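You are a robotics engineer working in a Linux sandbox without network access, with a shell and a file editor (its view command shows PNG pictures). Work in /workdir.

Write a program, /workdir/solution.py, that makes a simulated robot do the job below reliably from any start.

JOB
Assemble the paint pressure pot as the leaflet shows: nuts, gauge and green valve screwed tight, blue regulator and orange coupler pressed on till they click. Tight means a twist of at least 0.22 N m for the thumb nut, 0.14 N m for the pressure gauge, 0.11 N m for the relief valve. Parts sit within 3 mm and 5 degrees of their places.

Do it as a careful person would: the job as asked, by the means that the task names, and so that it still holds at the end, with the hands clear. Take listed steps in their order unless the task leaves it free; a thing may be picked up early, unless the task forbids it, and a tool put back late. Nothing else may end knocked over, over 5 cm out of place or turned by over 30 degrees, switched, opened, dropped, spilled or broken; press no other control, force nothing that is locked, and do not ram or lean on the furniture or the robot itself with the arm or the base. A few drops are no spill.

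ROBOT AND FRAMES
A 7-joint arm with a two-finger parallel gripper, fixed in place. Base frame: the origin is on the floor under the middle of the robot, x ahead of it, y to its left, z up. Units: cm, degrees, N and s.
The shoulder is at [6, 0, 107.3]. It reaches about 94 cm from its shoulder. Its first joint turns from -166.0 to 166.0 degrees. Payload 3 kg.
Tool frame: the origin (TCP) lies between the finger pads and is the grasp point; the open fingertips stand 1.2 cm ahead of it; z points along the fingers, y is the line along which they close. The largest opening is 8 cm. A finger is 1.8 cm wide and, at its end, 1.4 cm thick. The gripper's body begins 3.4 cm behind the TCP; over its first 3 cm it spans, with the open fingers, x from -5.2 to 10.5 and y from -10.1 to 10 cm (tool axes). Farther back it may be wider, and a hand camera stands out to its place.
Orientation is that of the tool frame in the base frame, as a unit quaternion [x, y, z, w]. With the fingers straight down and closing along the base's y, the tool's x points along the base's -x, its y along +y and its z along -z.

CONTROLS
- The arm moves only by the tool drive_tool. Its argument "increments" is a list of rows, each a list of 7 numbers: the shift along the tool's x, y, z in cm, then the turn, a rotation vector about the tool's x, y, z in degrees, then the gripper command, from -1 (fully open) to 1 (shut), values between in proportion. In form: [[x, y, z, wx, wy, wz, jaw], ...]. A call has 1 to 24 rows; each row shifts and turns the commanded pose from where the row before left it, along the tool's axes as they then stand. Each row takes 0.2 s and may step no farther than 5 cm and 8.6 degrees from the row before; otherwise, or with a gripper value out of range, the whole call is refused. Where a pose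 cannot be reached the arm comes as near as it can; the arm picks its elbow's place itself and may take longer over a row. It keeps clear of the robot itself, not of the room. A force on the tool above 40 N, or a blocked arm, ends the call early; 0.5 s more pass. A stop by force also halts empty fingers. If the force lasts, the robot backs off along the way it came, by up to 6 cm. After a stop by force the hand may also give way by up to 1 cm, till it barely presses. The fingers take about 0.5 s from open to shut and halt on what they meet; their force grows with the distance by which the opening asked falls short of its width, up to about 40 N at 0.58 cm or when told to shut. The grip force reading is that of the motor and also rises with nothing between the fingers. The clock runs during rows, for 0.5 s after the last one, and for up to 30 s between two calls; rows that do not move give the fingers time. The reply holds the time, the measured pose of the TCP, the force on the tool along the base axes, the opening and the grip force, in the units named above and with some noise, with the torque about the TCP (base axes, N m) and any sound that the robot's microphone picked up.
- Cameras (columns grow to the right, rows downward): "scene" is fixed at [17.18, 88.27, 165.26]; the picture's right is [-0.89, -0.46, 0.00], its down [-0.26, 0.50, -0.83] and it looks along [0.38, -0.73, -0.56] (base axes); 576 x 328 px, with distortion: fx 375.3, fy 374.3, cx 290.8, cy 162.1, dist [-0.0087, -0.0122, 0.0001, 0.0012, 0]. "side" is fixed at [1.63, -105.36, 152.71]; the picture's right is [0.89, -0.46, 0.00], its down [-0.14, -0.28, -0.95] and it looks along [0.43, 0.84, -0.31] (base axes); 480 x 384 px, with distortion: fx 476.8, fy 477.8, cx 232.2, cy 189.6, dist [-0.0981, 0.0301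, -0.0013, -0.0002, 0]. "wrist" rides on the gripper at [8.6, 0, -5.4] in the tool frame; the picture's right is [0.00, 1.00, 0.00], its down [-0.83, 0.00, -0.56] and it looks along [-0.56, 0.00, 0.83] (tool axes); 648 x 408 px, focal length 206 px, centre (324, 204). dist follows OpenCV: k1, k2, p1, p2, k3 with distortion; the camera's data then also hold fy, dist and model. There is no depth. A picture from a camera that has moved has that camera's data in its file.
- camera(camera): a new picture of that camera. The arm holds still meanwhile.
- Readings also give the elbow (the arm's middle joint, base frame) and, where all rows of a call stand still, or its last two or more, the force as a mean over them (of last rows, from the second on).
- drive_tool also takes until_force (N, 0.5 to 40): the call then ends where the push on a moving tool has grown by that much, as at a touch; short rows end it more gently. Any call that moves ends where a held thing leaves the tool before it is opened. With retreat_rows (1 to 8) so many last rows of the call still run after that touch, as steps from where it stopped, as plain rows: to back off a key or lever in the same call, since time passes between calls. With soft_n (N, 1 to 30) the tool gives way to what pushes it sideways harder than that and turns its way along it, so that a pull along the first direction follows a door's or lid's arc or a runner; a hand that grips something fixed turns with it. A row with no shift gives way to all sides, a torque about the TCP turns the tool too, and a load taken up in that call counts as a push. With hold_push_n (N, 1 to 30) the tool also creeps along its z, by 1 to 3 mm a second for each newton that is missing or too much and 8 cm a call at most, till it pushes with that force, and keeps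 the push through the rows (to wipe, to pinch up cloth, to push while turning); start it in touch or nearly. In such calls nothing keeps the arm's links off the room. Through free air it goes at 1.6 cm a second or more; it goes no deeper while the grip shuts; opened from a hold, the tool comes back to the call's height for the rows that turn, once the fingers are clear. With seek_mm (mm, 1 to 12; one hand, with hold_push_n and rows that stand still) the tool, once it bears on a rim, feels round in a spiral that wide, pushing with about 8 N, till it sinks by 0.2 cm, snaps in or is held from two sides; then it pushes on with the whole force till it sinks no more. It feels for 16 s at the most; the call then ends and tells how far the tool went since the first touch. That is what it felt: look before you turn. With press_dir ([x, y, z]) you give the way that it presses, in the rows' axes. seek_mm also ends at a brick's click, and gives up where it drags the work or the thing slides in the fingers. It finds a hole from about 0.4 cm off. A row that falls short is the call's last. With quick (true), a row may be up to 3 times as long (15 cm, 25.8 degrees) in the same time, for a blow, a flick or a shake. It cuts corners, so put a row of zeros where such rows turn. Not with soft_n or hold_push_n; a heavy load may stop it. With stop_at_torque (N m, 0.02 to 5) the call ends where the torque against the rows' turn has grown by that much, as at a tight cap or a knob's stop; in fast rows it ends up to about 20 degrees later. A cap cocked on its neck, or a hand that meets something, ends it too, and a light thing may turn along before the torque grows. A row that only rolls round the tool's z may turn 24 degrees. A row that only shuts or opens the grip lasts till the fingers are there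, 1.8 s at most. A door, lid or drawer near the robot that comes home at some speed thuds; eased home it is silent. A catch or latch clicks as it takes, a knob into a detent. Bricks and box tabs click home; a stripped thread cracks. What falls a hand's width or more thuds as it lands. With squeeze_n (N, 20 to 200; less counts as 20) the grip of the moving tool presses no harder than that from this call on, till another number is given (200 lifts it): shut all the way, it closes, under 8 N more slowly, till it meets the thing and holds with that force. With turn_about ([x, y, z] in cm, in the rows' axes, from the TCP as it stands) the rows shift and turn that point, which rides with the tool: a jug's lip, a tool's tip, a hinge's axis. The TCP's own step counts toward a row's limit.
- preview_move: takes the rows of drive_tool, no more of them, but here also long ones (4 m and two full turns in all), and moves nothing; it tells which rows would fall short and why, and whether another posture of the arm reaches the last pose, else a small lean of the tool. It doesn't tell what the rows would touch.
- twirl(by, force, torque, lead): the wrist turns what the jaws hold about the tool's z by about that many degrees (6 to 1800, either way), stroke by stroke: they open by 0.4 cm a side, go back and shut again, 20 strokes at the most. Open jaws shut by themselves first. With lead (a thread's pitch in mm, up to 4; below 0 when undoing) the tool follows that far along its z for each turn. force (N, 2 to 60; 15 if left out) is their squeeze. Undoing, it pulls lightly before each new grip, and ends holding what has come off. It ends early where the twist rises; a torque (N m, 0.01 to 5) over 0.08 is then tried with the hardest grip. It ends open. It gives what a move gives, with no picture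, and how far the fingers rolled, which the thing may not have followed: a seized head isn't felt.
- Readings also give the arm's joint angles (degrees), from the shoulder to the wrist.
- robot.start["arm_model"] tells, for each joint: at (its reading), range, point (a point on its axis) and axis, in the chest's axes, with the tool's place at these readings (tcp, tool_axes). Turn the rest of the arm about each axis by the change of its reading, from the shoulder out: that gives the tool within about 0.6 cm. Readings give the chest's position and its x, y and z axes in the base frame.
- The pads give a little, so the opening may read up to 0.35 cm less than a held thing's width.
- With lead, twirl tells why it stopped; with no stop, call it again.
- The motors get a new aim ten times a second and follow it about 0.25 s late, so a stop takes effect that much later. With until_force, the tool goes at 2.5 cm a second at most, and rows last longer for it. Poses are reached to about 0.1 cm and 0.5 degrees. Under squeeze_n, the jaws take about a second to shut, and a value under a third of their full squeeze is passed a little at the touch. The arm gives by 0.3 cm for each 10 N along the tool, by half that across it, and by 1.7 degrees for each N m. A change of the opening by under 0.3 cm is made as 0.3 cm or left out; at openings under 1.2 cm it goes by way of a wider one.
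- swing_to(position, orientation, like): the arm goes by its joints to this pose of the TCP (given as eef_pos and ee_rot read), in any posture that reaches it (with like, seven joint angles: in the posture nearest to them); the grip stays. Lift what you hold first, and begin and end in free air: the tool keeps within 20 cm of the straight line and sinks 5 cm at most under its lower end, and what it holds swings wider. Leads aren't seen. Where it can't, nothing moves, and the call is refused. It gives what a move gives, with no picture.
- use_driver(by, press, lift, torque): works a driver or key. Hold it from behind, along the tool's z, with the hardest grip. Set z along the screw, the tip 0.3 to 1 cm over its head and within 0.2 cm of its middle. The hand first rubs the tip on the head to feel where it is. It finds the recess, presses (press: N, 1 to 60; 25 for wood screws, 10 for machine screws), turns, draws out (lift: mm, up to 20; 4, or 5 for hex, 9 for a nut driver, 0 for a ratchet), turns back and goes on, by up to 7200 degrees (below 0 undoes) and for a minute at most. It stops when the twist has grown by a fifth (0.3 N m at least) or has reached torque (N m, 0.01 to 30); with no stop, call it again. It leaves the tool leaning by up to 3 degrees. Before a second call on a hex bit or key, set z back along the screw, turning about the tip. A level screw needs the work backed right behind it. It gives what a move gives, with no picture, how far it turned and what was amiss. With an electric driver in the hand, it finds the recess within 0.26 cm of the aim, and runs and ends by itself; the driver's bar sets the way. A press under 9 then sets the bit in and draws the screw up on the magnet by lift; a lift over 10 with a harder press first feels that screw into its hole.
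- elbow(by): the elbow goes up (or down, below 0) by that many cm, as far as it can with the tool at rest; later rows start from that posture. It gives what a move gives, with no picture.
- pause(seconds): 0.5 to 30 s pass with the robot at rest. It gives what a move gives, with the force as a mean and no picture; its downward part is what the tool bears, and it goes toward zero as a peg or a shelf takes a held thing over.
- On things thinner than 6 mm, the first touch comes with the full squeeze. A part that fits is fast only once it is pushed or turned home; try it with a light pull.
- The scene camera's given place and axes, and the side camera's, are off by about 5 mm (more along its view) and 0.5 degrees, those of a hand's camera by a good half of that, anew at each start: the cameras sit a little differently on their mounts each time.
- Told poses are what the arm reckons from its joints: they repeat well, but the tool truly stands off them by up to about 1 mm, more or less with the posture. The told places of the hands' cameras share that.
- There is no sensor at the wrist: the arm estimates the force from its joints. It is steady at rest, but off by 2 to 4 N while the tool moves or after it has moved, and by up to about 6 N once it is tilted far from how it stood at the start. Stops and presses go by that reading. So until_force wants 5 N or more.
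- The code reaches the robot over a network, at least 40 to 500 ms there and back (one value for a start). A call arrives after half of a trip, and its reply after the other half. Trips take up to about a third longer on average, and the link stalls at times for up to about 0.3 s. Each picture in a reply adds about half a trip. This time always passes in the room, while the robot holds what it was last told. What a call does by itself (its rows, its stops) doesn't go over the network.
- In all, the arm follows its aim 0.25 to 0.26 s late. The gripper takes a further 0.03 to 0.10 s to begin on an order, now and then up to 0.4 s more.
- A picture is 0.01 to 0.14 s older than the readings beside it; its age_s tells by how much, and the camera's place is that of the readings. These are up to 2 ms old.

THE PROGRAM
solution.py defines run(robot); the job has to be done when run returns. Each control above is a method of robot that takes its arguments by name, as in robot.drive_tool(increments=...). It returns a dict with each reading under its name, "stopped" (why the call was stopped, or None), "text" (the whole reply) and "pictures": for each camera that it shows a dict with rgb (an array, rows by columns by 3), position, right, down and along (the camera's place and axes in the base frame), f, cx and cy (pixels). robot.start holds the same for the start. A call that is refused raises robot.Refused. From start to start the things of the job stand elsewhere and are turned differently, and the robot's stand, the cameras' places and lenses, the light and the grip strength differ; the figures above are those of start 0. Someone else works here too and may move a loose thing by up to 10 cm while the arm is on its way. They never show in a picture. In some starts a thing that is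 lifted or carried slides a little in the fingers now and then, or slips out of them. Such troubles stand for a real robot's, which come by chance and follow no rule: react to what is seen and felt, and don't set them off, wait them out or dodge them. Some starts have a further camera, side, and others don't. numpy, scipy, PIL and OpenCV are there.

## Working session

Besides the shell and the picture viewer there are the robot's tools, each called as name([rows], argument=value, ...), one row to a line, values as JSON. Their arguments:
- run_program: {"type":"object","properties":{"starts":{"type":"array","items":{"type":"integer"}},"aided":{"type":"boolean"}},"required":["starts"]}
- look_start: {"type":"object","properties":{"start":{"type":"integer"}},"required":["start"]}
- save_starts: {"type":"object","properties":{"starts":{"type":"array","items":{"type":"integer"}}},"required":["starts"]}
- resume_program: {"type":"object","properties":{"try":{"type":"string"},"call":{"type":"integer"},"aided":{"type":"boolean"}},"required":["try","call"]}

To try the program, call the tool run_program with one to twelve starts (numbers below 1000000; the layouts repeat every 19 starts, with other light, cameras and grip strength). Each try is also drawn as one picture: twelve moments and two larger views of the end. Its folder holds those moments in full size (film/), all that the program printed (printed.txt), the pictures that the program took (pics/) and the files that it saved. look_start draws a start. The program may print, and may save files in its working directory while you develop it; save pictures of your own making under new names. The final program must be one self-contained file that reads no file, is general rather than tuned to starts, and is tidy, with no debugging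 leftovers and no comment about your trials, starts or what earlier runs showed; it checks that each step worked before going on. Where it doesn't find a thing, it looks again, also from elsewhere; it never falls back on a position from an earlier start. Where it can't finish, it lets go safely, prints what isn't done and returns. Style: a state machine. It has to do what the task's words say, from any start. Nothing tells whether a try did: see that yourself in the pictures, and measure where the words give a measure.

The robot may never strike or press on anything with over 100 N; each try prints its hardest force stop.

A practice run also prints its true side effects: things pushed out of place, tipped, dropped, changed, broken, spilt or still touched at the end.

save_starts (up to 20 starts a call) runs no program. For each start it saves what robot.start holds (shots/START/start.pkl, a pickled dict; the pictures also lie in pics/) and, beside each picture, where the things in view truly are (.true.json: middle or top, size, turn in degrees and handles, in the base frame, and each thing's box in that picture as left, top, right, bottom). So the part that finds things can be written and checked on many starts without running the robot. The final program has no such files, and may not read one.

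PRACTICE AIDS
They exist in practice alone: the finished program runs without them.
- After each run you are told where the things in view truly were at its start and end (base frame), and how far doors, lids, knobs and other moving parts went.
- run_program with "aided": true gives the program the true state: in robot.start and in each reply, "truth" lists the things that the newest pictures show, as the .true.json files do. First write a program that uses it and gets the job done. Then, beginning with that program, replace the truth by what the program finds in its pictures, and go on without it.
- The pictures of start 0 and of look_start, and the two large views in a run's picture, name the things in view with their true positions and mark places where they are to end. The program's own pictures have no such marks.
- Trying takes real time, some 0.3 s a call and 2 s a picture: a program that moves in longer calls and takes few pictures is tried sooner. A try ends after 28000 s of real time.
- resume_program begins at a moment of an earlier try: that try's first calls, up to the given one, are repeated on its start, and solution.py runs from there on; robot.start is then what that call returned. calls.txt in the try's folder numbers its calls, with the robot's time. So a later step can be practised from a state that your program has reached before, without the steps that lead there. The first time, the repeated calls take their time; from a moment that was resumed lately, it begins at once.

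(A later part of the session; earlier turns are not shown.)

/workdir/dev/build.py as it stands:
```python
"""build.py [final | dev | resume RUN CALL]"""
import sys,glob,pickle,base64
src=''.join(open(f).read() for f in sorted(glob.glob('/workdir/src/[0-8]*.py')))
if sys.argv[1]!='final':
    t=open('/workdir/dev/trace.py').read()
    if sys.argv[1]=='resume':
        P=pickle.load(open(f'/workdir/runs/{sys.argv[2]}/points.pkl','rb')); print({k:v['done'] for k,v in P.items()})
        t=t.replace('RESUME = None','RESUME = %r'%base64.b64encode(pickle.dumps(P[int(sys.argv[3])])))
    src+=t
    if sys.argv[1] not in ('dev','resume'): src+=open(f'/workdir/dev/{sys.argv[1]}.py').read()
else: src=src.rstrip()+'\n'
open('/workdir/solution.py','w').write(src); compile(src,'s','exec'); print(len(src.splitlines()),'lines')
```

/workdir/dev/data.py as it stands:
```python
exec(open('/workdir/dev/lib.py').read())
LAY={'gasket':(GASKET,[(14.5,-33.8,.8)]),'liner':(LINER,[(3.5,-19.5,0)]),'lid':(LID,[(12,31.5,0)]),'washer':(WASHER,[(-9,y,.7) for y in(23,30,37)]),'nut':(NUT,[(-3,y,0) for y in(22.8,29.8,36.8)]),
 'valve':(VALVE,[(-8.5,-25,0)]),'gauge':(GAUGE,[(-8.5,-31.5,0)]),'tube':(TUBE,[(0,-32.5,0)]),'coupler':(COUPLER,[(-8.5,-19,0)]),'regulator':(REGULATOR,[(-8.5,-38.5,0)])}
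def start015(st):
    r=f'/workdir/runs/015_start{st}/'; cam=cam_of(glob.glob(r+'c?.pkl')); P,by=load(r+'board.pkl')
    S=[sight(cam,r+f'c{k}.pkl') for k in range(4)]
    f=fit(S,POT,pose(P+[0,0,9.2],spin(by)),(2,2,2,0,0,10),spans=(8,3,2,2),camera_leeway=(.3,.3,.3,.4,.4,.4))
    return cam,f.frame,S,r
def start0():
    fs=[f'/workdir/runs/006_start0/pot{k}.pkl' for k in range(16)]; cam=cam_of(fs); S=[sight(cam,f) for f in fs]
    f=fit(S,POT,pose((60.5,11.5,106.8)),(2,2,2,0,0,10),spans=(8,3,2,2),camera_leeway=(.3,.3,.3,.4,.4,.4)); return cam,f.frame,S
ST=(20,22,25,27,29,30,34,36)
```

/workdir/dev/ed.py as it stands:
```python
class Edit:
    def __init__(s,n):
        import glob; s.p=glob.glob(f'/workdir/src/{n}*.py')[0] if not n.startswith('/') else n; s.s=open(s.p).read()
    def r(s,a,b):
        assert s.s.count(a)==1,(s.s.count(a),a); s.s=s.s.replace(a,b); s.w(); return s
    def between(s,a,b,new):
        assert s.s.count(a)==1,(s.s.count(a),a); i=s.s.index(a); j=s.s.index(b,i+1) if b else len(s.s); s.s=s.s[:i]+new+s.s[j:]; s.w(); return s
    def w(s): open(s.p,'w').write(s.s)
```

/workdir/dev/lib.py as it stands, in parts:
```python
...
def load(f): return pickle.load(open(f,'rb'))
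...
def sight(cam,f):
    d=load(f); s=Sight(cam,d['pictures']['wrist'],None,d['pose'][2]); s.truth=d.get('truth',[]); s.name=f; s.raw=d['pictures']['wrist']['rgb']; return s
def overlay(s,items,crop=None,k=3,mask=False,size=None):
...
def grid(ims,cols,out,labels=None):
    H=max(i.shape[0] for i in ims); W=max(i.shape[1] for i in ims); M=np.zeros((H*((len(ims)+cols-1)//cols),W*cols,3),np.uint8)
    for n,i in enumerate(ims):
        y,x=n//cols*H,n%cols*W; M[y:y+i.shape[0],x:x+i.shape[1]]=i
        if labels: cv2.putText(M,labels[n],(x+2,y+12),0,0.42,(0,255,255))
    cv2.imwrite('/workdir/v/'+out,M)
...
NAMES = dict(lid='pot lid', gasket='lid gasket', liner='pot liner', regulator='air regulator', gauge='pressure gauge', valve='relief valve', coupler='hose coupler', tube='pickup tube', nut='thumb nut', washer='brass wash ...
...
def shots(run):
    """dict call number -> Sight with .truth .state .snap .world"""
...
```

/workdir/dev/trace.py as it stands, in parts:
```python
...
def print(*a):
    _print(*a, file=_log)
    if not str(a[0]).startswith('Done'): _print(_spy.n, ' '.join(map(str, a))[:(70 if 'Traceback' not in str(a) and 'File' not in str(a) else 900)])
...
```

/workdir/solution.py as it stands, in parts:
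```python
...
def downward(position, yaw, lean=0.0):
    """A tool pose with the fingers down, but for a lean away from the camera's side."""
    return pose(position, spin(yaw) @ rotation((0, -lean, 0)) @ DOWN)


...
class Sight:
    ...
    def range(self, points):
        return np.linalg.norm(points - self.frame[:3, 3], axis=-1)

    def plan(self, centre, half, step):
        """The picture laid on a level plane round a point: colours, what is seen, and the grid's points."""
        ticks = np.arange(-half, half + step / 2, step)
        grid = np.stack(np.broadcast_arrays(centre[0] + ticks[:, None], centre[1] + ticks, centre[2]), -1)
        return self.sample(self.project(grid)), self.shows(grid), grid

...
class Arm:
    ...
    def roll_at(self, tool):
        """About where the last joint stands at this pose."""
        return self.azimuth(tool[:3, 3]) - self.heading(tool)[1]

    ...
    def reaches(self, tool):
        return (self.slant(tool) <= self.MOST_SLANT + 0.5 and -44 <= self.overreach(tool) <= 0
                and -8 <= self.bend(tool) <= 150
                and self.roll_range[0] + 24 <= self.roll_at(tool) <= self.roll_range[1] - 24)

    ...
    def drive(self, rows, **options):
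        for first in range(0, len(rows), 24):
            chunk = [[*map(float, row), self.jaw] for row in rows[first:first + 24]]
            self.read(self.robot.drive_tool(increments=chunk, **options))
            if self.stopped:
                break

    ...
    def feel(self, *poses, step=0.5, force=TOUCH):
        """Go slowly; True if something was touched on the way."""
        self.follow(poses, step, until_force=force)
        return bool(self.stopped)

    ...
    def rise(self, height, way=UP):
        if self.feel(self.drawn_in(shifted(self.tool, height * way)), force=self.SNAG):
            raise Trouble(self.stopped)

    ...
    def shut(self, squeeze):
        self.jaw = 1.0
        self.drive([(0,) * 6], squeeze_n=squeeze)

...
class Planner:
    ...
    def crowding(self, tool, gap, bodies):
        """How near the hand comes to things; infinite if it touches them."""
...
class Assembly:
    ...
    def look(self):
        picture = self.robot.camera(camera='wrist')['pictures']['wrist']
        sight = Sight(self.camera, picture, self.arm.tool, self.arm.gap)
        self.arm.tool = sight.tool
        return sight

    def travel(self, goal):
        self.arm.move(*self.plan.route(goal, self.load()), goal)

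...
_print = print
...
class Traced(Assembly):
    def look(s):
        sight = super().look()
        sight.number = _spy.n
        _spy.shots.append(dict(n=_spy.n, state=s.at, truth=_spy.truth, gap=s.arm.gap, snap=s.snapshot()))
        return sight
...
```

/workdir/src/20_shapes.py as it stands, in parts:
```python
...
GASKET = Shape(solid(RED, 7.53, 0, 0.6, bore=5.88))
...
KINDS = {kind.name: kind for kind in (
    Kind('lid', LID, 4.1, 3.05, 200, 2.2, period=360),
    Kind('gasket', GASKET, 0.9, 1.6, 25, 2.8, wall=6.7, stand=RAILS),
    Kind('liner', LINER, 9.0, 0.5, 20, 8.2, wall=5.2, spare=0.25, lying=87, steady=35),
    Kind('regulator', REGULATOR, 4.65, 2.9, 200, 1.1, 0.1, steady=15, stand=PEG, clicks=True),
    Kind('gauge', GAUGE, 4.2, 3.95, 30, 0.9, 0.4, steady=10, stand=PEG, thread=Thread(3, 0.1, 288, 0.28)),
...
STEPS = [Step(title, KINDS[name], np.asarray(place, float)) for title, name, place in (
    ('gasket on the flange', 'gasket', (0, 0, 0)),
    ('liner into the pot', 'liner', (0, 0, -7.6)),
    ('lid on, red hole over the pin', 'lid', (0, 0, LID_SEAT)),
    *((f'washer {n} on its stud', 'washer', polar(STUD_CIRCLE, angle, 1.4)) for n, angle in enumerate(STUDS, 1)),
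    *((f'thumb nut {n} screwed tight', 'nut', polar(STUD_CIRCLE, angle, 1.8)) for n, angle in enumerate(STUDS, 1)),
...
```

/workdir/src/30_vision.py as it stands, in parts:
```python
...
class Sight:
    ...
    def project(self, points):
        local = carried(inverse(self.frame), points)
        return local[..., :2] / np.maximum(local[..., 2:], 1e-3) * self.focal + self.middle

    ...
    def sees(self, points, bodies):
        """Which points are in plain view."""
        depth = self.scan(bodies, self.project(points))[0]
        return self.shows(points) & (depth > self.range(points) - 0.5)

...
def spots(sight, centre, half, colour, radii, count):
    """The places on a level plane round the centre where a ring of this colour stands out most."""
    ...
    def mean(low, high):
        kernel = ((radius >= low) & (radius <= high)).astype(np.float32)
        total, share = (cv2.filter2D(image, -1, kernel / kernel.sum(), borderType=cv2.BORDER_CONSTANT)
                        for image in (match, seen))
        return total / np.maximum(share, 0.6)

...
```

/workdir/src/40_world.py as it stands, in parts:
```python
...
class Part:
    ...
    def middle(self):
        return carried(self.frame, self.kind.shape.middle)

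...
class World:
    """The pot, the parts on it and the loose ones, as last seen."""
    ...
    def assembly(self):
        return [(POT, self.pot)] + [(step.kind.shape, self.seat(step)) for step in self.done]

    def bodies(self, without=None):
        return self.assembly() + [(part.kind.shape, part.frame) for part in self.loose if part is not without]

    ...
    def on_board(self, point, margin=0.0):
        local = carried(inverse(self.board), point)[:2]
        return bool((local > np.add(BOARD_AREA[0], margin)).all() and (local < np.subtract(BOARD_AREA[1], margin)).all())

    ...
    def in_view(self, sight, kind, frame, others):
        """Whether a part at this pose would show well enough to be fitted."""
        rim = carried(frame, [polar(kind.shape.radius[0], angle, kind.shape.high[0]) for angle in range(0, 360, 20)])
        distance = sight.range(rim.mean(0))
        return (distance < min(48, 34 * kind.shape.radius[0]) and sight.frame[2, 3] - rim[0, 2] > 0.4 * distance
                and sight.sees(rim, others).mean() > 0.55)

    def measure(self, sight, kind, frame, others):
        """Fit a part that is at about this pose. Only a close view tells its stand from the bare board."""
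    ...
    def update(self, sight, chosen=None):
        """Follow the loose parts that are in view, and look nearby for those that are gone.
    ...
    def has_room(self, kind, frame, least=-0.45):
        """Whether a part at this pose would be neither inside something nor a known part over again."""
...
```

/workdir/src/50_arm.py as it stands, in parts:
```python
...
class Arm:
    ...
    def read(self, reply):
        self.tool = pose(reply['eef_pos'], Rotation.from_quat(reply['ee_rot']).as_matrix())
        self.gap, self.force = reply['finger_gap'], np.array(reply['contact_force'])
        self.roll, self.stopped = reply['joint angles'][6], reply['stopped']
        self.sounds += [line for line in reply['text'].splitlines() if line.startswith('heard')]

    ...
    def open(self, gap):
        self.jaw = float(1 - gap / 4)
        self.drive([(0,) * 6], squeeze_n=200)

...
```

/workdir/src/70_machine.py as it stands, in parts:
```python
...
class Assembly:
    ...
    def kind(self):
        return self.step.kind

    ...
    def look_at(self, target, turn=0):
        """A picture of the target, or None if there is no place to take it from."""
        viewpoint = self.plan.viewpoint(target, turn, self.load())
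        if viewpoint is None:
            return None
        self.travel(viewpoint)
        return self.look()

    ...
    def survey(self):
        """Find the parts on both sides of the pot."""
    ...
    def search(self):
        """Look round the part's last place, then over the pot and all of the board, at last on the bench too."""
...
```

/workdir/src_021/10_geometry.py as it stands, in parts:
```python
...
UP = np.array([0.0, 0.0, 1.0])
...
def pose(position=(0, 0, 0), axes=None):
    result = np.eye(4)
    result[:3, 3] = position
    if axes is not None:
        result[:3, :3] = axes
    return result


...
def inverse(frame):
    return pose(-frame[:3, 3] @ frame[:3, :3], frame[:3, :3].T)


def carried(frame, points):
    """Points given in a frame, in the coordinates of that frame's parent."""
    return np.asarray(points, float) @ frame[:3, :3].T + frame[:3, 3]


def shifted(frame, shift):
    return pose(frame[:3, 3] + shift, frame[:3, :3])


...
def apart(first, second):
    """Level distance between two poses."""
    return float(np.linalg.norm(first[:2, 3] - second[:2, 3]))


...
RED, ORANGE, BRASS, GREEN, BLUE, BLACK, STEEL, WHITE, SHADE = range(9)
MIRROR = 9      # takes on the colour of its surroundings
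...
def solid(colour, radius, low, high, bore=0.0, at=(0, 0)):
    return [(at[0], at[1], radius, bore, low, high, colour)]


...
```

View /workdir/v/a.png

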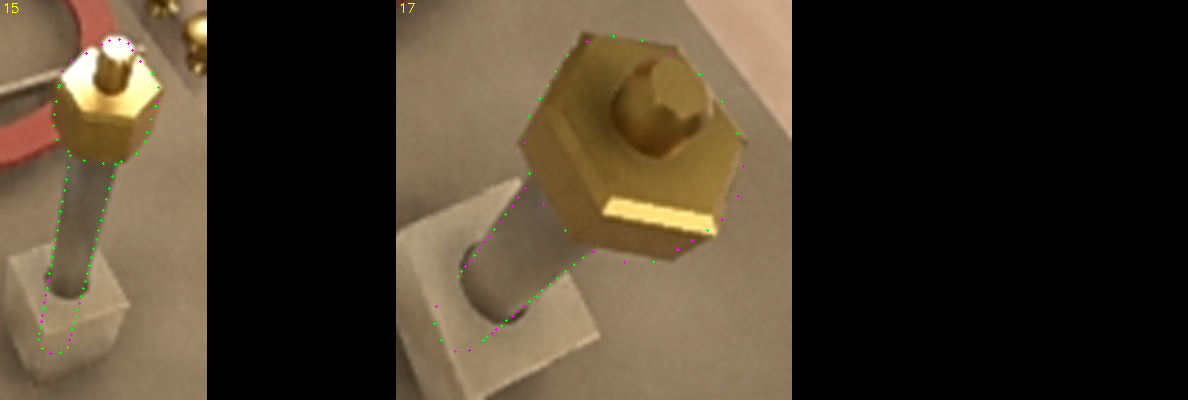

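```bash
cd /workdir; cat > /tmp/a.py <<'EOF'
exec(open('/workdir/dev/lib.py').read())
for run in sorted(glob.glob('/workdir/runs/0[12][0-9]_*')):
    if not os.path.exists(run+'/shots.pkl') or run<'/workdir/runs/019': continue
    S=load(run+'/shots.pkl'); sv=[d for d in S if d['state']=='survey']; nx=[d for d in S if d['state'] not in ('find_pot','calibrate','survey')]
    if not nx or not sv: continue
    have=Counter(k for k,f,_ in nx[0]['snap']['loose']); need=Counter(st.kind.name for st in STEPS)
    print(os.path.basename(run)[:3],os.path.basename(run)[9:],len(sv),dict(need-have) or '',('extra',dict(have-need)) if have-need else '',end=' | ')
EOF
python3 /tmp/a.py
```

```text
019 57 2   | 019 58 2   | 019 59 2   | 019 61 2  ('extra', {'nut': 1}) | 019 62 2   | 019 63 2   | 019 64 2   | 019 65 6 {'gauge': 1} ('extra', {'nut': 1}) | 020 57 2   | 020 62 4  ('extra', {'nut': 1}) | 020 64 2   | 021 66 2  ('extra', {'nut': 1}) | 021 67 2   | 021 68 2  ('extra', {'nut': 1}) | 021 69 2   | 021 70 2  ('extra', {'nut': 1}) | 021 71 2   | 022 72 6 {'tube': 1}  | 022 73 2   | 022 74 2   | 022 75 2  ('extra', {'nut': 2}) | 022 76 2   | 026 109 2   | 026 119 2  ('extra', {'tube': 1}) | 026 131 2   | 026 134 4   | 026 154 4   | 026 77 2   | 027 119 2   | 027 61 2   | 027 64 2   | 027 77 2   | 028 102 2   | 028 110 2 {'tube': 1}  | 028 119 2   | 028 141 2   | 028 143 2   | 028 57 2   | 028 61 2  ('extra', {'nut': 1}) | 028 64 2   | 
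```

```bash
cd /workdir; cat > /tmp/a.py <<'EOF'
exec(open('/workdir/dev/lib.py').read())
ims=[];lab=[]
for run in ['019_start61','019_start65','020_start62','021_start66','021_start68','021_start70','022_start75','026_start119','028_start61']:
    S=shots(run); L=list(S.values()); nx=[s for s in L if s.state not in ('find_pot','calibrate','survey')][0]; sv=[s for s in L if s.state=='survey']
    T=[t for s in sv for t in s.truth]
    for p in nx.world.loose:
        if not any(NAMES[p.kind.name] in t['name'] and np.linalg.norm(p.middle-t['centre'])<1.5 for t in T):
            first=[s for s,b in zip(sv,sv[1:]+[nx]) if any(q.kind is p.kind and apart(q.frame,p.frame)<1.5 for q in b.world.loose)][0]
            life=[s.n for s in L if s.world and any(q.kind is p.kind and apart(q.frame,p.frame)<1.5 for q in s.world.loose)]
            f=nx.world.measure(first,p.kind,p.frame,nx.world.bodies(p))
            print(run,p.kind.name,carried(inverse(nx.world.board),p.middle).round(1),'support',round(f.support,2),f.count,'known till',life[-1],'of',L[-1].n)
            u=first.project(p.middle[None])[0].astype(int); lo=np.clip(u-45,0,first.size-90)
            ims.append(overlay(first,[(p.kind.shape,p.frame,[])],crop=(*lo,*(lo+90)),size=270)); lab.append(run[4:]+p.kind.name)
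grid(ims,5,'a.png',lab)
EOF
python3 /tmp/a.py
```

```text
019_start61 nut [22.5 31.3  1.4] support 0.71 17 known till 53 of 493
019_start65 nut [ -8.5 -38.7   1.4] support 0.0 0 known till 486 of 486
020_start62 nut [ -8.5 -38.7   1.5] support 0.0 0 known till 138 of 178
021_start66 nut [22.3 31.8  1.4] support 0.72 18 known till 393 of 452
021_start68 nut [32.1 32.   1.4] support 0.65 20 known till 433 of 433
021_start70 nut [22.1 31.9  1.4] support 0.88 16 known till 103 of 433
022_start75 nut [32.3 32.   1.4] support 0.7 20 known till 800 of 800
022_start75 nut [ 32.2 -32.    1.4] support 0.68 22 known till 800 of 800
026_start119 tube [18.7 36.8  7.2] support 0.67 12 known till 472 of 472
028_start61 nut [22.4 31.3  1.4] support 0.73 15 known till 80 of 80
```

View /workdir/v/a.png

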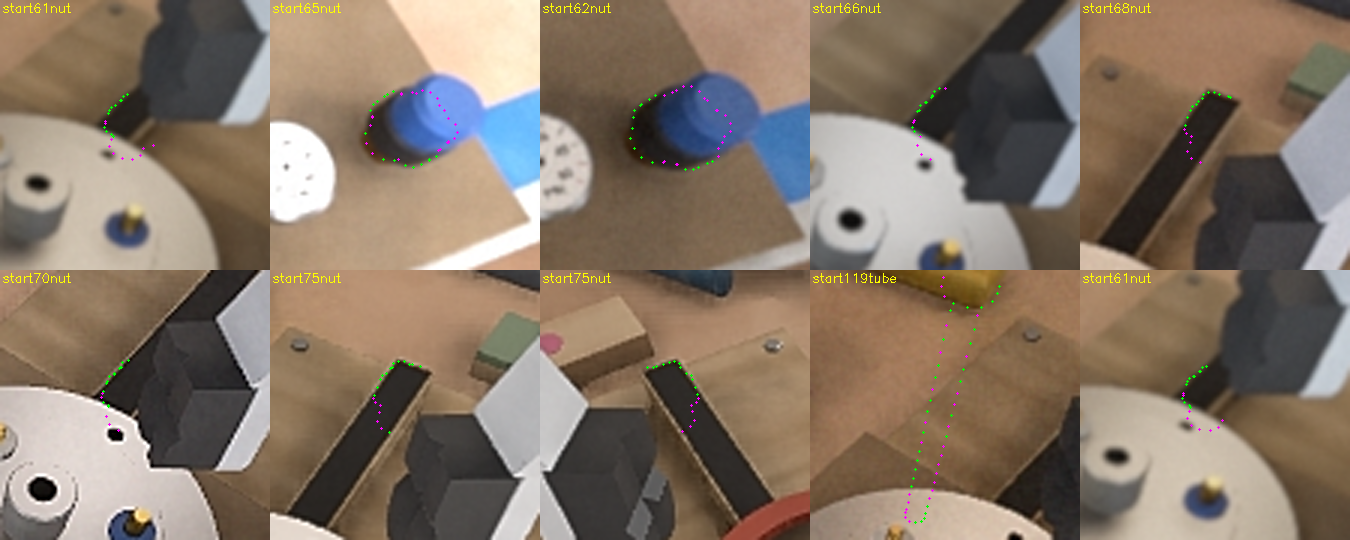

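```bash
cd /workdir; cat > dev/t15.py <<'EOF'
"""replay the survey on saved pictures with the present source"""
exec(open('/workdir/dev/lib.py').read())
best={}; bad=[]
for run in sorted(glob.glob('/workdir/runs/0[12][0-9]_*')):
    if not os.path.exists(run+'/shots.pkl') or run<'/workdir/runs/019': continue
    name=os.path.basename(run); sv=[s for s in shots(name).values() if s.state=='survey']
    if not sv: continue
    w=World(sv[0].world.pot); T=[t for s in sv for t in s.truth]
    for s in sv:
        w.update(s)
        for kind in KINDS.values(): w.search(s,kind,w.floor+kind.stand.height)
    ok=[p for p in w.loose if any(NAMES[p.kind.name] in t['name'] and np.linalg.norm(p.middle-t['centre'])<1.5 for t in T)]
    miss=Counter(st.kind.name for st in STEPS)-Counter(p.kind.name for p in ok); extra=[p.kind.name for p in w.loose if p not in ok]
    if miss or extra: print(name,len(sv),'miss',dict(miss),'extra',extra)
    for p in ok:
        oth=w.bodies(p); best.setdefault(p.kind.name,[]).append(max(w.measure(s,p.kind,p.frame,oth).support for s in sv[:2] if w.in_view(s,p.kind,p.frame,oth)) if any(w.in_view(s,p.kind,p.frame,oth) for s in sv[:2]) else 0)
for k,v in best.items(): print(k,np.sort(v)[:8].round(2),'median',np.median(v).round(2))
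EOF
timeout 550 python3 dev/t15.py
```

```text
019_start61 2 miss {} extra ['nut']
019_start65 6 miss {'gauge': 1} extra []
021_start66 2 miss {} extra ['nut']
021_start68 2 miss {} extra ['nut']
021_start70 2 miss {} extra ['nut']
022_start72 6 miss {'tube': 1} extra []
022_start75 2 miss {} extra ['nut', 'nut']
026_start119 2 miss {} extra ['tube']
028_start110 2 miss {'tube': 1} extra []
028_start61 2 miss {} extra ['nut']
lid [0.93 0.94 0.98 0.98 0.98 0.98 0.98 0.98] median 0.99
nut [0.94 0.97 0.98 1.   1.   1.   1.   1.  ] median 1.0
washer [0.74 0.83 0.84 0.84 0.86 0.86 0.88 0.89] median 1.0
gasket [0.67 0.74 0.78 0.78 0.81 0.81 0.81 0.82] median 0.88
liner [0.64 0.7  0.71 0.71 0.72 0.73 0.73 0.73] median 0.76
regulator [0.86 0.86 0.87 0.89 0.89 0.9  0.91 0.91] median 0.95
gauge [0.63 0.65 0.74 0.74 0.77 0.78 0.79 0.81] median 0.89
valve [0.65 0.71 0.71 0.71 0.74 0.75 0.75 0.75] median 0.81
coupler [0.71 0.74 0.74 0.74 0.74 0.74 0.74 0.74] median 0.79
tube [0.68 0.74 0.77 0.77 0.77 0.78 0.82 0.82] median 0.87
```

```bash
cd /workdir; cat > /tmp/a.py <<'EOF'
exec(open('/workdir/dev/lib.py').read())
ims=[];lab=[]
for run,name,at in (('019_start65','gauge',(-8.5,-31.5,0)),('028_start110','tube',(0,-32.5,0)),('026_start154','liner',(3.5,-19.5,0)),('026_start134','liner',(3.5,-19.5,0)),('026_start154','gasket',(14.5,-33.8,0.8)),('026_start134','valve',(-8.5,-25,0))):
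    K=KINDS[name]
    for n,s in shots(run).items():
        if s.state=='survey':
            w=s.world; fr=pose(carried(w.board,at),w.board[:3,:3]); oth=w.assembly()
            if not w.in_view(s,K,fr,oth): continue
            sp=spots(s,(*s.ahead,fr[2,3]+K.shape.high[0]),30,K.shape.colour[0],(K.shape.bore[0] if K.shape is GASKET else 0,K.shape.radius[0]),8)
            f=w.measure(s,K,fr,oth); d=[np.linalg.norm(p[:2]-fr[:2,3]) for p in sp]
            print(run,name,n,'spot',np.round(min(d,default=99),1),'fit',round(f.support,2),f.count)
            ims.append(overlay(s,[(K.shape,f.frame,oth)],size=260)); lab.append(f'{run[9:]} {n} {f.support:.2f}')
grid(ims[:15],5,'a.png',lab)
EOF
python3 /tmp/a.py
```

```text
019_start65 gauge 15 spot 0.0 fit 0.46 26
019_start65 gauge 19 spot 0.0 fit 0.56 25
028_start110 tube 20 spot 1.0 fit 0.74 27
026_start154 liner 17 spot 1.0 fit 0.73 172
026_start154 liner 21 spot 1.2 fit 0.76 143
026_start134 liner 17 spot 0.9 fit 0.75 177
026_start134 liner 19 spot 0.7 fit 0.82 105
026_start134 liner 21 spot 1.6 fit 0.77 151
026_start154 gasket 17 spot 0.4 fit 0.95 175
026_start154 gasket 19 spot 0.3 fit 0.91 226
026_start154 gasket 21 spot 0.4 fit 0.88 148
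026_start134 valve 17 spot 0.1 fit 0.62 21
026_start134 valve 21 spot 0.0 fit 0.86 21
```

View /workdir/v/a.png

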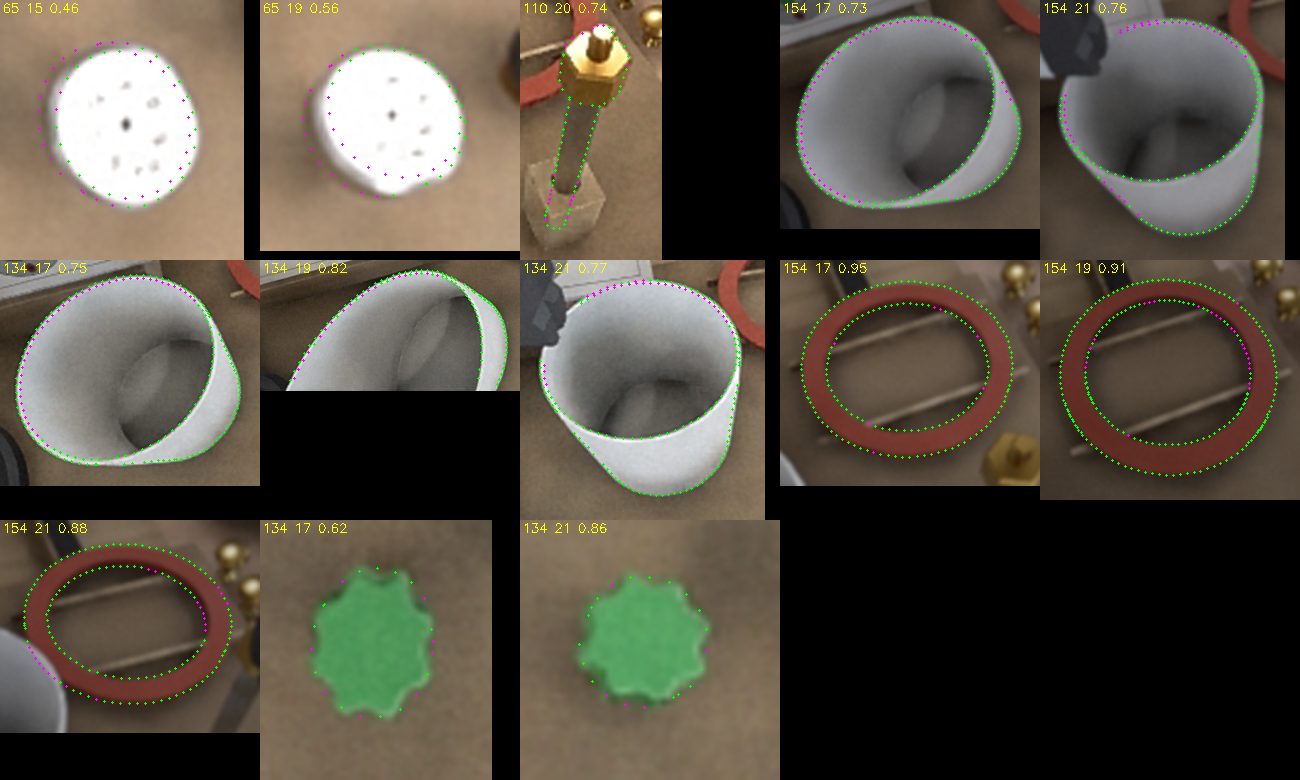

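```bash
cd /workdir; cat > /tmp/e.py <<'EOF'
exec(open('/workdir/dev/ed.py').read())
Edit('10').r('''    """A body made of cylinders and tubes that stand along its own z axis."""

    def __init__(self, solids):
        self.solids = list(solids)
''','''    """A body made of cylinders and tubes that stand along its own z axis; its true outline is within slack of theirs."""

    def __init__(self, solids, slack=0.1):
        self.solids, self.slack = list(solids), slack
''')
Edit('20').r("solid(BRASS, 0.61, 1.0, 2.75))","solid(BRASS, 0.61, 1.0, 2.75), slack=0.16)").r("solid(BRASS, 0.6, 1.15, 2.92))","solid(BRASS, 0.6, 1.15, 2.92), slack=0.24)").r("solid(MIRROR, 0.55, 0, 11.92))","solid(MIRROR, 0.55, 0, 11.92),\n             slack=0.14)")
Edit('30').r("max(1.3, 0.1 * sights[0].focal","max(1.3, shape.slack * sights[0].focal")
Edit('40').r("def in_view(self, sight, kind, frame, others):","def in_view(self, sight, kind, frame, others, share=0.55):").r("sight.sees(rim, others).mean() > 0.55)","sight.sees(rim, others).mean() > share)").r("""            if (self.on_board(place) == (level >= self.floor) and self.in_view(sight, kind, frame, others)
                    and self.has_room(kind, frame, -1.0)):""","""            if (self.on_board(place) == (level >= self.floor) and self.has_room(kind, frame, -1.0)
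                    and self.in_view(sight, kind, frame, others, 0.55 if kind.large else 0.8)):""")
Edit('70').between('''    def survey(self):''','''                world.update(sight)
                for kind in KINDS''','''    def survey(self):
        """Find the parts on both sides of the pot; while any is missing, look from other sides."""
        world = self.world
        for turn, target in itertools.product((0, 80, -60), SURVEY_PLACES):
            if sight := self.look_at(carried(world.board, target), turn):
''').r("SEARCH_PLACES = [","SURVEY_PLACES = [(0, 29, 4), (0, -29, 4), (12, -32, 4), (-6, -22, 4), (-6, 22, 4), (12, 32, 4)]\nSEARCH_PLACES = [")
EOF
python3 /tmp/e.py; timeout 550 python3 dev/t15.py; grep -n "gauge" -A0 runs/019_start65/log.txt | head -30; awk '/== search pressure gauge/,/Done: pressure/' runs/019_start65/log.txt | grep "part\|held\|fit GAUGE\|KNOWN" | cut -c1-170
```

```text
022_start76 2 miss {'tube': 1} extra []
028_start110 2 miss {'tube': 1} extra []
lid [0.94 0.95 0.97 0.98 0.98 0.98 0.98 0.98] median 0.99
nut [0.94 0.97 0.98 1.   1.   1.   1.   1.  ] median 1.0
washer [0.74 0.83 0.84 0.84 0.86 0.86 0.88 0.89] median 1.0
gasket [0.74 0.76 0.78 0.78 0.81 0.81 0.81 0.82] median 0.88
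liner [0.64 0.7  0.71 0.71 0.72 0.73 0.73 0.73] median 0.76
regulator [0.86 0.86 0.87 0.89 0.89 0.9  0.91 0.91] median 0.95
gauge [0.73 0.77 0.85 0.88 0.89 0.89 0.89 0.89] median 0.93
valve [0.7  0.71 0.71 0.74 0.75 0.75 0.75 0.76] median 0.81
coupler [0.71 0.74 0.74 0.74 0.74 0.74 0.74 0.74] median 0.79
tube [0.63 0.73 0.77 0.77 0.77 0.78 0.82 0.82] median 0.87
572:== choose pressure gauge screwed tight (after #358, t 763, cpu 26)
573:== search pressure gauge screwed tight (after #358, t 763, cpu 26)
--
582:== choose pressure gauge screwed tight (after #366, t 779, cpu 28)
583:== approach pressure gauge screwed tight (after #366, t 779, cpu 28)
--
587:== grasp pressure gauge screwed tight (after #368, t 784, cpu 29)
--
595:== carry pressure gauge screwed tight (after #374, t 793, cpu 29)
--
600:== insert pressure gauge screwed tight (after #376, t 798, cpu 30)
--
604:== start_thread pressure gauge screwed tight (after #379, t 804, cpu 30)
--
609:== screw pressure gauge screwed tight (after #383, t 814, cpu 30)
--
625:== tighten pressure gauge screwed tight (after #398, t 847, cpu 30)
--
630:== release pressure gauge screwed tight (after #402, t 867, cpu 30)
--
633:== verify pressure gauge screwed tight (after #404, t 871, cpu 30)
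--
641:Done: pressure gauge screwed tight.
       part True [54.47 12.11 97.68] yaw 45.1 tilt 0.0 | minus true [0.07 0.11 0.09] yaw 0.0 true tilt 0
       part True [54.51 12.1  97.68] yaw 45.1 tilt 0.0 | minus true [0.11 0.1  0.09] yaw 0.0 true tilt 0
       held True change [-0.01  0.03  0.  ] [0.3  0.18 0.  ] [ 37.05  44.86 112.55] yaw 134.6 tilt 0.3 | minus true [-0.06  0.07  0.06] yaw 0.0 true tilt 0
       fit GAUGE [ 37.15  44.78 110.15] yaw 44.6 tilt 0.0 moved [ 0.03 -0.03  0.04] support 0.54 count 65
       fit GAUGE [ 37.15  44.78 110.15] yaw 44.6 tilt 0.0 moved [ 0.02 -0.03  0.04] support 0.54 count 65
       fit GAUGE [ 37.15  44.85 111.  ] yaw 44.6 tilt 0.0 moved [ 0.02  0.05 -0.01] support 0.07 count 67
```

```bash
cd /workdir; cat > /tmp/a.py <<'EOF'
exec(open('/workdir/dev/lib.py').read())
ims=[];lab=[]
for run,name,at in (('028_start110','tube',(0,-32.5,0)),('022_start76','tube',(0,-32.5,0))):
    K=KINDS[name]
    for n,s in shots(run).items():
        if s.state=='survey':
            w=s.world; fr=pose(carried(w.board,at),w.board[:3,:3]); oth=w.assembly()
            if not w.in_view(s,K,fr,oth): continue
            for h in (13.25,12.6):
                sp=spots(s,(*s.ahead,fr[2,3]+h),30,K.shape.colour[0],(0,K.shape.radius[0]),8)
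                p=min(sp,key=lambda p:np.linalg.norm(p[:2]-fr[:2,3])); f0=pose(p-h*UP)
                f=w.measure(s,K,f0,oth)
                print(run,n,h,'spot',(p-fr[:3,3])[:2],'fit',round(f.support,2),f.count,(f.frame-fr)[:3,3],w.in_view(s,K,f0,oth,0.8),w.has_room(K,f0,-1))
                ims.append(overlay(s,[(K.shape,f.frame,oth)],size=400)); lab.append(f'{run[9:]} {n} {f.support:.2f}')
grid(ims[:15],4,'a.png',lab)
EOF
python3 /tmp/a.py
```

```text
028_start110 20 13.25 spot [-1.011 -0.265] fit 0.44 27 [-0.596 -0.134  0.   ] True True
028_start110 20 12.6 spot [-0.611 -0.065] fit 0.44 27 [-0.67  -0.144  0.   ] True True
022_start76 15 13.25 spot [-0.289  0.169] fit 0.64 22 [-0.165  0.105  0.   ] True True
022_start76 15 12.6 spot [-0.089 -0.031] fit 0.73 22 [-0.159  0.07   0.   ] True True
```

```bash
cd /workdir; cat > /tmp/e.py <<'EOF'
exec(open('/workdir/dev/ed.py').read())
Edit('40').r("""        for place in spots(sight, (*sight.ahead, level + shape.high[0]), 30, shape.colour[0], radii, 8):""","""        head = shape.high[0] if kind.large else (shape.low[0] + shape.high[0]) / 2
        for place in spots(sight, (*sight.ahead, level + head), 30, shape.colour[0], radii, 8):""").r("frame, others = shifted(frame, -shape.high[0] * UP), self.bodies()","frame, others = shifted(frame, -head * UP), self.bodies()")
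EOF
python3 /tmp/e.py; timeout 550 python3 dev/t15.py | head -5; cat dev/mock.py | head -120
```

```text
lid [0.94 0.95 0.97 0.98 0.98 0.98 0.98 0.98] median 0.99
nut [0.94 1.   1.   1.   1.   1.   1.   1.  ] median 1.0
washer [0.74 0.83 0.84 0.84 0.86 0.86 0.88 0.89] median 1.0
gasket [0.76 0.78 0.78 0.81 0.81 0.81 0.81 0.82] median 0.88
liner [0.64 0.7  0.71 0.71 0.72 0.73 0.73 0.73] median 0.76
"""Kinematic stand-in for checking logic and planning offline: python3 dev/mock.py layout [seed]"""
exec(open('/workdir/dev/data.py').read())
import json,copy
RGB=np.array([(150,50,42),(190,100,40),(175,135,45),(60,150,80),(45,75,150),(40,40,42),(153,142,135),(205,205,205),(45,45,45),(110,108,105),(150,140,133)],np.float32)
class Mock:
    class Refused(Exception): pass
    def __init__(s,st,seed=0):
        d=load(f'/workdir/shots/{st}/start.pkl'); s.rng=np.random.default_rng(seed); s.seed=seed
        T=json.load(open(f'/workdir/shots/{st}/pics/000_wrist.true.json'))['things']+json.load(open(f'/workdir/shots/{st}/pics/000_scene.true.json'))['things']
        t=[t for t in T if 'pot lid' in t['name'] or 'liner' in t['name']][0]; B=spin(t['yaw']+90)
        c=np.array(t['centre'])-B@((12,31.5,0) if 'lid' in t['name'] else (3.5,-19.5,0))
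        s.w=World(pose((*c[:2],106.8),B)); s.w.loose=[Part(KINDS[n],s.w.board@pose(p)) for n,(sh,P) in LAY.items() for p in P]; s.w.note_stands()
        s.tool=pose(d['eef_pos'],Rotation.from_quat(d['ee_rot']).as_matrix()); s.mount=inverse(s.tool)@told_of(d['pictures']['wrist'])
        s.gap=8.;s.t=0;s.calls=0;s.pics=0;s.held=None;s.turned={};s.snapped=set();s.start=d;s.arm=Arm(s);s.j7=s.arm.roll_at(s.tool);s.worst={};s.moves=2 if seed else 0;s.drops=2 if seed else 0
        s.start=dict(d,**s.reply()); s.start['pictures']=s.camera('wrist')['pictures']
    def reply(s,stopped=None,text=''):
        s.calls+=1;s.t+=0.8
        return {'eef_pos':s.tool[:3,3].round(2).tolist(),'ee_rot':Rotation.from_matrix(s.tool[:3,:3]).as_quat().round(4).tolist(),'finger_gap':s.gap,'contact_force':[0,0,0],'moment':[0,0,0],'joint angles':[0]*6+[s.j7],'stopped':stopped,'text':text,'t':s.t}
    def camera(s,camera):
        s.pics+=1;s.t+=0.6
        C=s.tool@s.mount; pic=dict(position=C[:3,3],right=C[:3,0],down=C[:3,1],along=C[:3,2],f=206.2,cx=324.,cy=204.,rgb=np.zeros((408,648,3),np.uint8))
        S=Sight(Camera(),pic,s.tool,s.gap); px=np.stack(np.meshgrid(np.arange(648),np.arange(408)),-1).reshape(-1,2).astype(float)
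        dep,col=S.scan(s.w.bodies(),px); im=RGB[col]; L=[(p.kind.shape,p.frame) for p in s.w.loose if p.kind.name=='liner']; im[(col==SHADE)&(S.scan(L,px)[0]==dep)]=140; im[np.isinf(dep)]=(126,103,79); im=im.reshape(408,648,3); im[int(S.last_row)+10:]=200
        pic['rgb']=(cv2.GaussianBlur(im,(0,0),.6)+s.rng.normal(0,1.5,im.shape)).clip(0,255).astype(np.uint8); return {'pictures':{'wrist':pic}}
    def seat_of(s,p):
        L=[st for st in STEPS if st.kind is p.kind and apart(s.w.seat(st),p.frame)<1.5]
        return s.w.seat(L[0]) if L else None
    def bottom(s,p):
        seat=s.seat_of(p);k=p.kind
        if seat is None:
            return s.w.floor+(k.stand.height if any(apart(s.w.board@pose(q),p.frame)<0.6 for q in LAY[k.name][1]) else 0)
        if apart(seat,p.frame)>0.15 and p.frame[2,3]>seat[2,3]+k.entry-0.2: return seat[2,3]+k.entry
        return seat[2,3]+(max(k.rest-k.thread.pitch*s.turned.get(p,0)/360,0) if k.thread else 0 if p in s.snapped else k.rest)
    def let_go(s):
        p=s.held[0]; p.frame=levelled(p.frame); p.frame[2,3]=s.bottom(p); s.held=None
    def drive_tool(s,increments,until_force=None,seek_mm=None,**kw):
        assert 1<=len(increments)<=24; text=''
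        if seek_mm and s.held:
            p=s.held[0];seat=s.seat_of(p);d=seat[:3,3]-p.frame[:3,3];print('   [seek]',d.round(2));d[2]=-.2;s.tool=shifted(s.tool,d);p.frame=s.tool@s.held[1];s.t+=6;return s.reply('it sank')
        for r in increments:
            sh,tu=np.linalg.norm(r[:3]),np.linalg.norm(r[3:6]); pure=not any(r[:5])
            if sh>5 or tu>(24.001 if pure else 8.6) or abs(r[6])>1: raise s.Refused(f'row {r}')
            new=s.tool@pose(r[:3],rotation(r[3:6])); s.t+=max(.2,sh/2.5 if until_force else 0)
            if s.arm.overreach(new)>1.3: print('   [SHORT]',new[:3,3]); return s.reply('fell short')
            j7=s.j7+wrapped(s.arm.roll_at(new)-s.j7)
            if not -209<j7<119: print('   [J7]',j7); return s.reply('fell short')
            if r[6]<1:
                if s.held: s.let_go()
                s.gap=4*(1-r[6])
            elif not s.held and s.gap>0:
                s.t+=.8;s.gap=0
                for p in s.w.loose:
                    l=carried(inverse(p.frame),s.tool[:3,3])
                    if abs(np.hypot(*l[:2])-p.kind.wall)<.7 and abs(l[2]-p.kind.grip)<.8: s.held=(p,inverse(s.tool)@p.frame);s.gap=p.kind.width
            stop=None
            if s.held:
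                p=s.held[0];old=p.frame;p.frame=new@s.held[1];b=s.bottom(p);seat=s.seat_of(p)
                if p.kind.thread and seat is not None and p.frame[2,3]<seat[2,3]+p.kind.rest+.1 and abs(j7-s.j7)>2 or p in s.turned:
                    if abs(j7-s.j7)>2: s.turned[p]=s.turned.get(p,0)+j7-s.j7
                    if p in s.turned and until_force and p.frame[2,3]>b+.15: stop='force'
                elif p.frame[2,3]<b-.02:
                    if until_force: stop='force'
                    elif p.frame[2,3]<b-.1: print('   [RAM]',p.kind.name,p.frame[2,3]-b)
                    new=shifted(new,(b-p.frame[2,3])*UP);p.frame=new@s.held[1]
                if stop and p in s.turned: p.frame=old;new=s.tool
                if s.drops and sh>2 and seat is None and p.kind.name!='tube' and s.rng.random()<.02 and s.w.clearance(carried(pose((*p.frame[:2,3],s.w.floor+1)),p.kind.shape.skin()),s.w.bodies(p)).min()>.9:
                    print('   [drop]',p.kind.name);s.drops-=1;s.let_go();s.gap=0;s.tool=new;s.j7=j7;return s.reply('the held thing left the tool')
            elif s.gap==0:
                for p in s.w.loose:
                    top=p.frame[2,3]+p.kind.shape.height+1.2
                    if p.kind.clicks and apart(p.frame,new)<1 and new[2,3]<top:
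                        new[2,3]=top;stop='force'
                        if p not in s.snapped and until_force>25: s.snapped.add(p);text='heard: snap';p.frame[2,3]-=.1
            elif s.moves and sh>2:
                for p in s.w.loose:
                    if p.kind.stand.height==0 and p.kind.name!='tube' and s.seat_of(p) is None and apart(p.frame,new)<6 and s.rng.random()<.03:
                        f=shifted(p.frame,polar(s.rng.uniform(5,10),s.rng.uniform(0,360)))
                        if s.w.on_board(f[:3,3],p.kind.shape.extent) and s.w.clearance(carried(shifted(f,UP),p.kind.shape.skin()),s.w.bodies(p)).min()>.95: p.frame=f;s.moves-=1;print('   [moved]',p.kind.name)
            s.tool=new;s.j7=j7
            grip=s.held[0] if s.held else None
            c=s.w.clearance(carried(new,np.vstack([HAND_BODY,finger_points(s.gap,1),finger_points(s.gap,-1)])),s.w.bodies(grip)).min()
            if c<0.03 and s.gap>0 or sh>1 and c<0.8: print('   [NEAR]',round(c,2),new[:3,3].round(1),round(sh,1),round(s.gap,1))
            if grip and sh>1:
                c=s.w.clearance(carried(grip.frame,grip.kind.shape.skin()),s.w.bodies(grip)).min()
                if c<0.6: print('   [LOAD NEAR]',grip.kind.name,round(c,2))
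            if stop: return s.reply(stop,text)
        return s.reply(None,text)
    def twirl(s,by,force,torque,lead):
        p=min(s.turned,key=lambda p:apart(p.frame,s.tool)); need=360*p.kind.thread.turns-s.turned[p]; s.turned[p]+=min(by,need); s.t+=20; p.frame[2,3]=s.bottom(p); s.gap=p.kind.width+1.6
        return s.reply('the twist at the wrist rose to the torque asked for' if need<by else None)
if __name__=='__main__':
    for st in sys.argv[1].split(','):
        T=time.time(); m=Mock(int(st),int(sys.argv[2]) if len(sys.argv)>2 else 0); print('== layout',st)
        import builtins
        _p=builtins.print
        def print(*a):
            if not str(a[0]).startswith('Done'): _p(*a)
        run(m); print('sim',round(m.t),'calls',m.calls,'pics',m.pics,'real',round(time.time()-T),'off',[(p.kind.name,(p.frame[:3,3]-m.seat_of(p)[:3,3]).round(2)) for p in m.w.loose if m.seat_of(p) is not None and np.linalg.norm(p.frame[:3,3]-m.seat_of(p)[:3,3])>.13])
```

```bash
cd /workdir; python3 dev/build.py resume 026_start154 0 2>&1 | head -3; python3 - <<'EOF'
import pickle
P=pickle.load(open('/workdir/runs/026_start154/points.pkl','rb')); print({k:v['done'] for k,v in P.items()})
EOF
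grep -n "twirl" runs/026_start154/log.txt | cut -c1-330
```

```text
{21: 0, 40: 1, 58: 2, 79: 3, 99: 4, 117: 5, 135: 6, 195: 7, 254: 8, 313: 9, 353: 10, 393: 11, 415: 12, 442: 13, 471: 14}
Traceback (most recent call last):
  File "/workdir/dev/build.py", line 8, in <module>
{21: 0, 40: 1, 58: 2, 79: 3, 99: 4, 117: 5, 135: 6, 195: 7, 254: 8, 313: 9, 353: 10, 393: 11, 415: 12, 442: 13, 471: 14}
322:       #192 t398 twirl n1 d[0 0 0] r[0 0 0] j0.00 by=240 force=15 torque=0.38 lead=1.25 -> [68.73, 6.44, 111.27] F [-1.0, 1.0, -0.3] M [-0.1, -0.1, 0.03] gap 4.68 J7 9.7 the twist at the wrist rose to the torque asked for
409:       #251 t532 twirl n1 d[0 0 0] r[0 0 0] j0.00 by=240 force=15 torque=0.38 lead=1.25 -> [56.12, 13.55, 111.2] F [-1.0, 1.5, 1.5] M [-0.2, -0.05, 0.04] gap 4.64 J7 -21.0 the twist at the wrist rose to the torque asked for
496:       #310 t680 twirl n1 d[0 0 0] r[0 0 0] j0.00 by=240 force=15 torque=0.38 lead=1.25 -> [56.27, -0.46, 111.19] F [0.2, -0.9, 0.7] M [0.19, -0.01, 0.03] gap 4.64 J7 -103.5 the twist at the wrist rose to the torque asked for
564:       #350 t773 twirl n1 d[0 0 0] r[0 0 0] j0.00 by=240 force=15 torque=0.23 lead=1.0 -> [55.6, 6.55, 113.69] F [0.9, -0.4, 1.2] M [-0.05, 0.13, 0.23] gap 3.78 J7 -42.9 the twist at the wrist rose to the torque asked for
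626:       #390 t869 twirl n1 d[0 0 0] r[0 0 0] j0.00 by=240 force=15 torque=0.28 lead=1.0 -> [62.63, 10.62, 114.28] F [0.2, 1.1, 1.5] M [-0.23, 0.09, -0.03] gap 6.01 J7 67.2 the twist at the wrist rose to the torque asked for
```

```bash
cd /workdir; python3 dev/build.py resume 026_start154 471 >/dev/null; cat >> solution.py <<'EOF'


def _probe(s):
    arm, w = s.arm, s.world
    for st in STEPS:
        k = st.kind
        if not k.thread: continue
        seat = w.seat(st); need = dict(nut=.22, gauge=.14, valve=.11)[k.name]
        def yaw():
            s.look(); P = [t for t in _spy.truth if 'pot lid' in t['name']]
            T = min((t for t in _spy.truth if NAMES[k.name] in t['name']), key=lambda t: np.linalg.norm(t['centre'] - seat[:3, 3]))
            return T['yaw'], P and P[0]['yaw']
        opts = [(s.plan.crowding(t, k.width + 0.9, w.bodies()) + 0.02 * abs(arm.roll_at(t) + 40), t) for t in (downward(seat[:3, 3] + (k.grip + 0.2) * UP, y) for y in range(0, 360, 10)) if arm.reaches(t)]
        c, tool = min(opts, key=cheapest)
        if c == np.inf: print('no room', st.title); continue
        arm.open(k.width + 0.9); s.travel(shifted(tool, 4 * UP)); a = yaw()
        if arm.feel(tool, step=0.3): print('met'); arm.rise(4); continue
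        arm.shut(200); M = []
        m0 = s.robot.pause(seconds=0.5)['moment'][2]
        for i in range(14):
            arm.drive([(0, 0, 0, 0, 0, 1.0), (0,) * 6, (0,) * 6]); M.append(round(s.robot.pause(seconds=0.5)['moment'][2] - m0, 2))
            if M[-1] > need + 0.06: break
        arm.open(k.width + 0.9); arm.rise(4); b = yaw()
        _print(st.title, a, b, M)
Traced.finish = _probe
EOF
```

```text
(no output)
```

resume_program(try="026_start154", call=471, aided=true)

```text
start 154: the program ran to its end; ended at 1138 s after 84 calls; force stops 0; side effects: none; picture: runs/029_start154/film.png
truly, at the start (base frame, cm): lid gasket middle [75.0, -27.3, 98.7], turned -90.0 degrees; pot liner middle [64.0, -13.0, 102.3], turned -90.0 degrees; pot lid middle [72.5, 38.0, 99.9], turned -90.0 degrees; brass washer middle [51.5, 43.5, 98.5], turned -90.0 degrees; brass washer middle [51.5, 36.5, 98.5], turned -90.0 degrees; brass washer middle [51.5, 29.5, 98.5], turned -90.0 degrees; pickup tube middle [60.5, -26.0, 104.8], turned -90.0 degrees; thumb nut middle [57.5, 43.3, 98.9], turned -90.0 degrees; thumb nut middle [57.5, 36.3, 98.9], turned -90.0 degrees; thumb nut middle [57.5, 29.3, 98.9], turned -90.0 degrees; pressure gauge middle [52.0, -25.0, 99.8], turned -90.0 degrees; relief valve middle [52.0, -18.5, 99.6], turned -90.0 degrees; air regulator middle [52.0, -32.0, 100.2], turned -90.0 degrees; hose coupler middle [52.0, -12.5, 99.4], turned -90.0 degrees; pressure pot body middle [60.5, 6.5, 103.6], turned -90.0 degrees; leaflet middle [83.7, 6.5, 115.4], turned -90.0 degrees
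truly, at the end (base frame, cm): lid gasket middle [60.3, 6.5, 107.1], turned -75.0 degrees; pot liner middle [60.3, 6.5, 103.9], turned -90.0 degrees; pot lid middle [60.2, 6.6, 109.7], turned -90.0 degrees; brass washer middle [56.3, -0.4, 108.4], turned -45.0 degrees; brass washer middle [56.2, 13.6, 108.4], turned -137.0 degrees; brass washer middle [68.4, 6.7, 108.4], turned -89.0 degrees; pickup tube middle [60.2, 6.6, 107.4], turned -32.0 degrees; thumb nut middle [56.4, -0.5, 109.9], turned -41.0 degrees; thumb nut middle [56.3, 13.7, 109.9], turned 21.0 degrees; thumb nut middle [68.5, 6.6, 109.9], turned -22.0 degrees; pressure gauge middle [62.6, 10.7, 112.2], turned 15.0 degrees; relief valve middle [55.5, 6.6, 112.0], turned -60.0 degrees; air regulator middle [62.6, 2.5, 112.7], turned -131.0 degrees; hose coupler middle [60.2, 6.6, 115.4], turned -90.0 degrees; pressure pot body middle [60.3, 6.6, 103.6], turned -90.0 degrees; leaflet middle [83.7, 6.5, 115.4], turned -90.0 degrees
truly, parts that move: palm sander switch turns from 0 (shut) to 50 (open) degrees: -0 at the start, -0 to -0 on the way, -0 at the end
thumb nut 1 screwed tight (-21.0, -90.0) (-22.0, -90.0) [0.53]
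thumb nut 2 screwed tight (33.0, -90.0) (22.0, -90.0) [0.12, 0.06, 0.08, 0.08, 0.14, 0.19, 0.23, 0.14, 0.11, 0.16, 0.2, 0.24, 0.15, 0.15]
thumb nut 3 screwed tight (-41.0, -90.0) (-41.0, -90.0) [0.38]
green relief valve screwed tight (-60.0, -90.0) (-60.0, -90.0) [0.38]
pressure gauge screwed tight (16.0, -90.0) (15.0, -90.0) [0.27]
calls 555 t 1138 cpu 4
```

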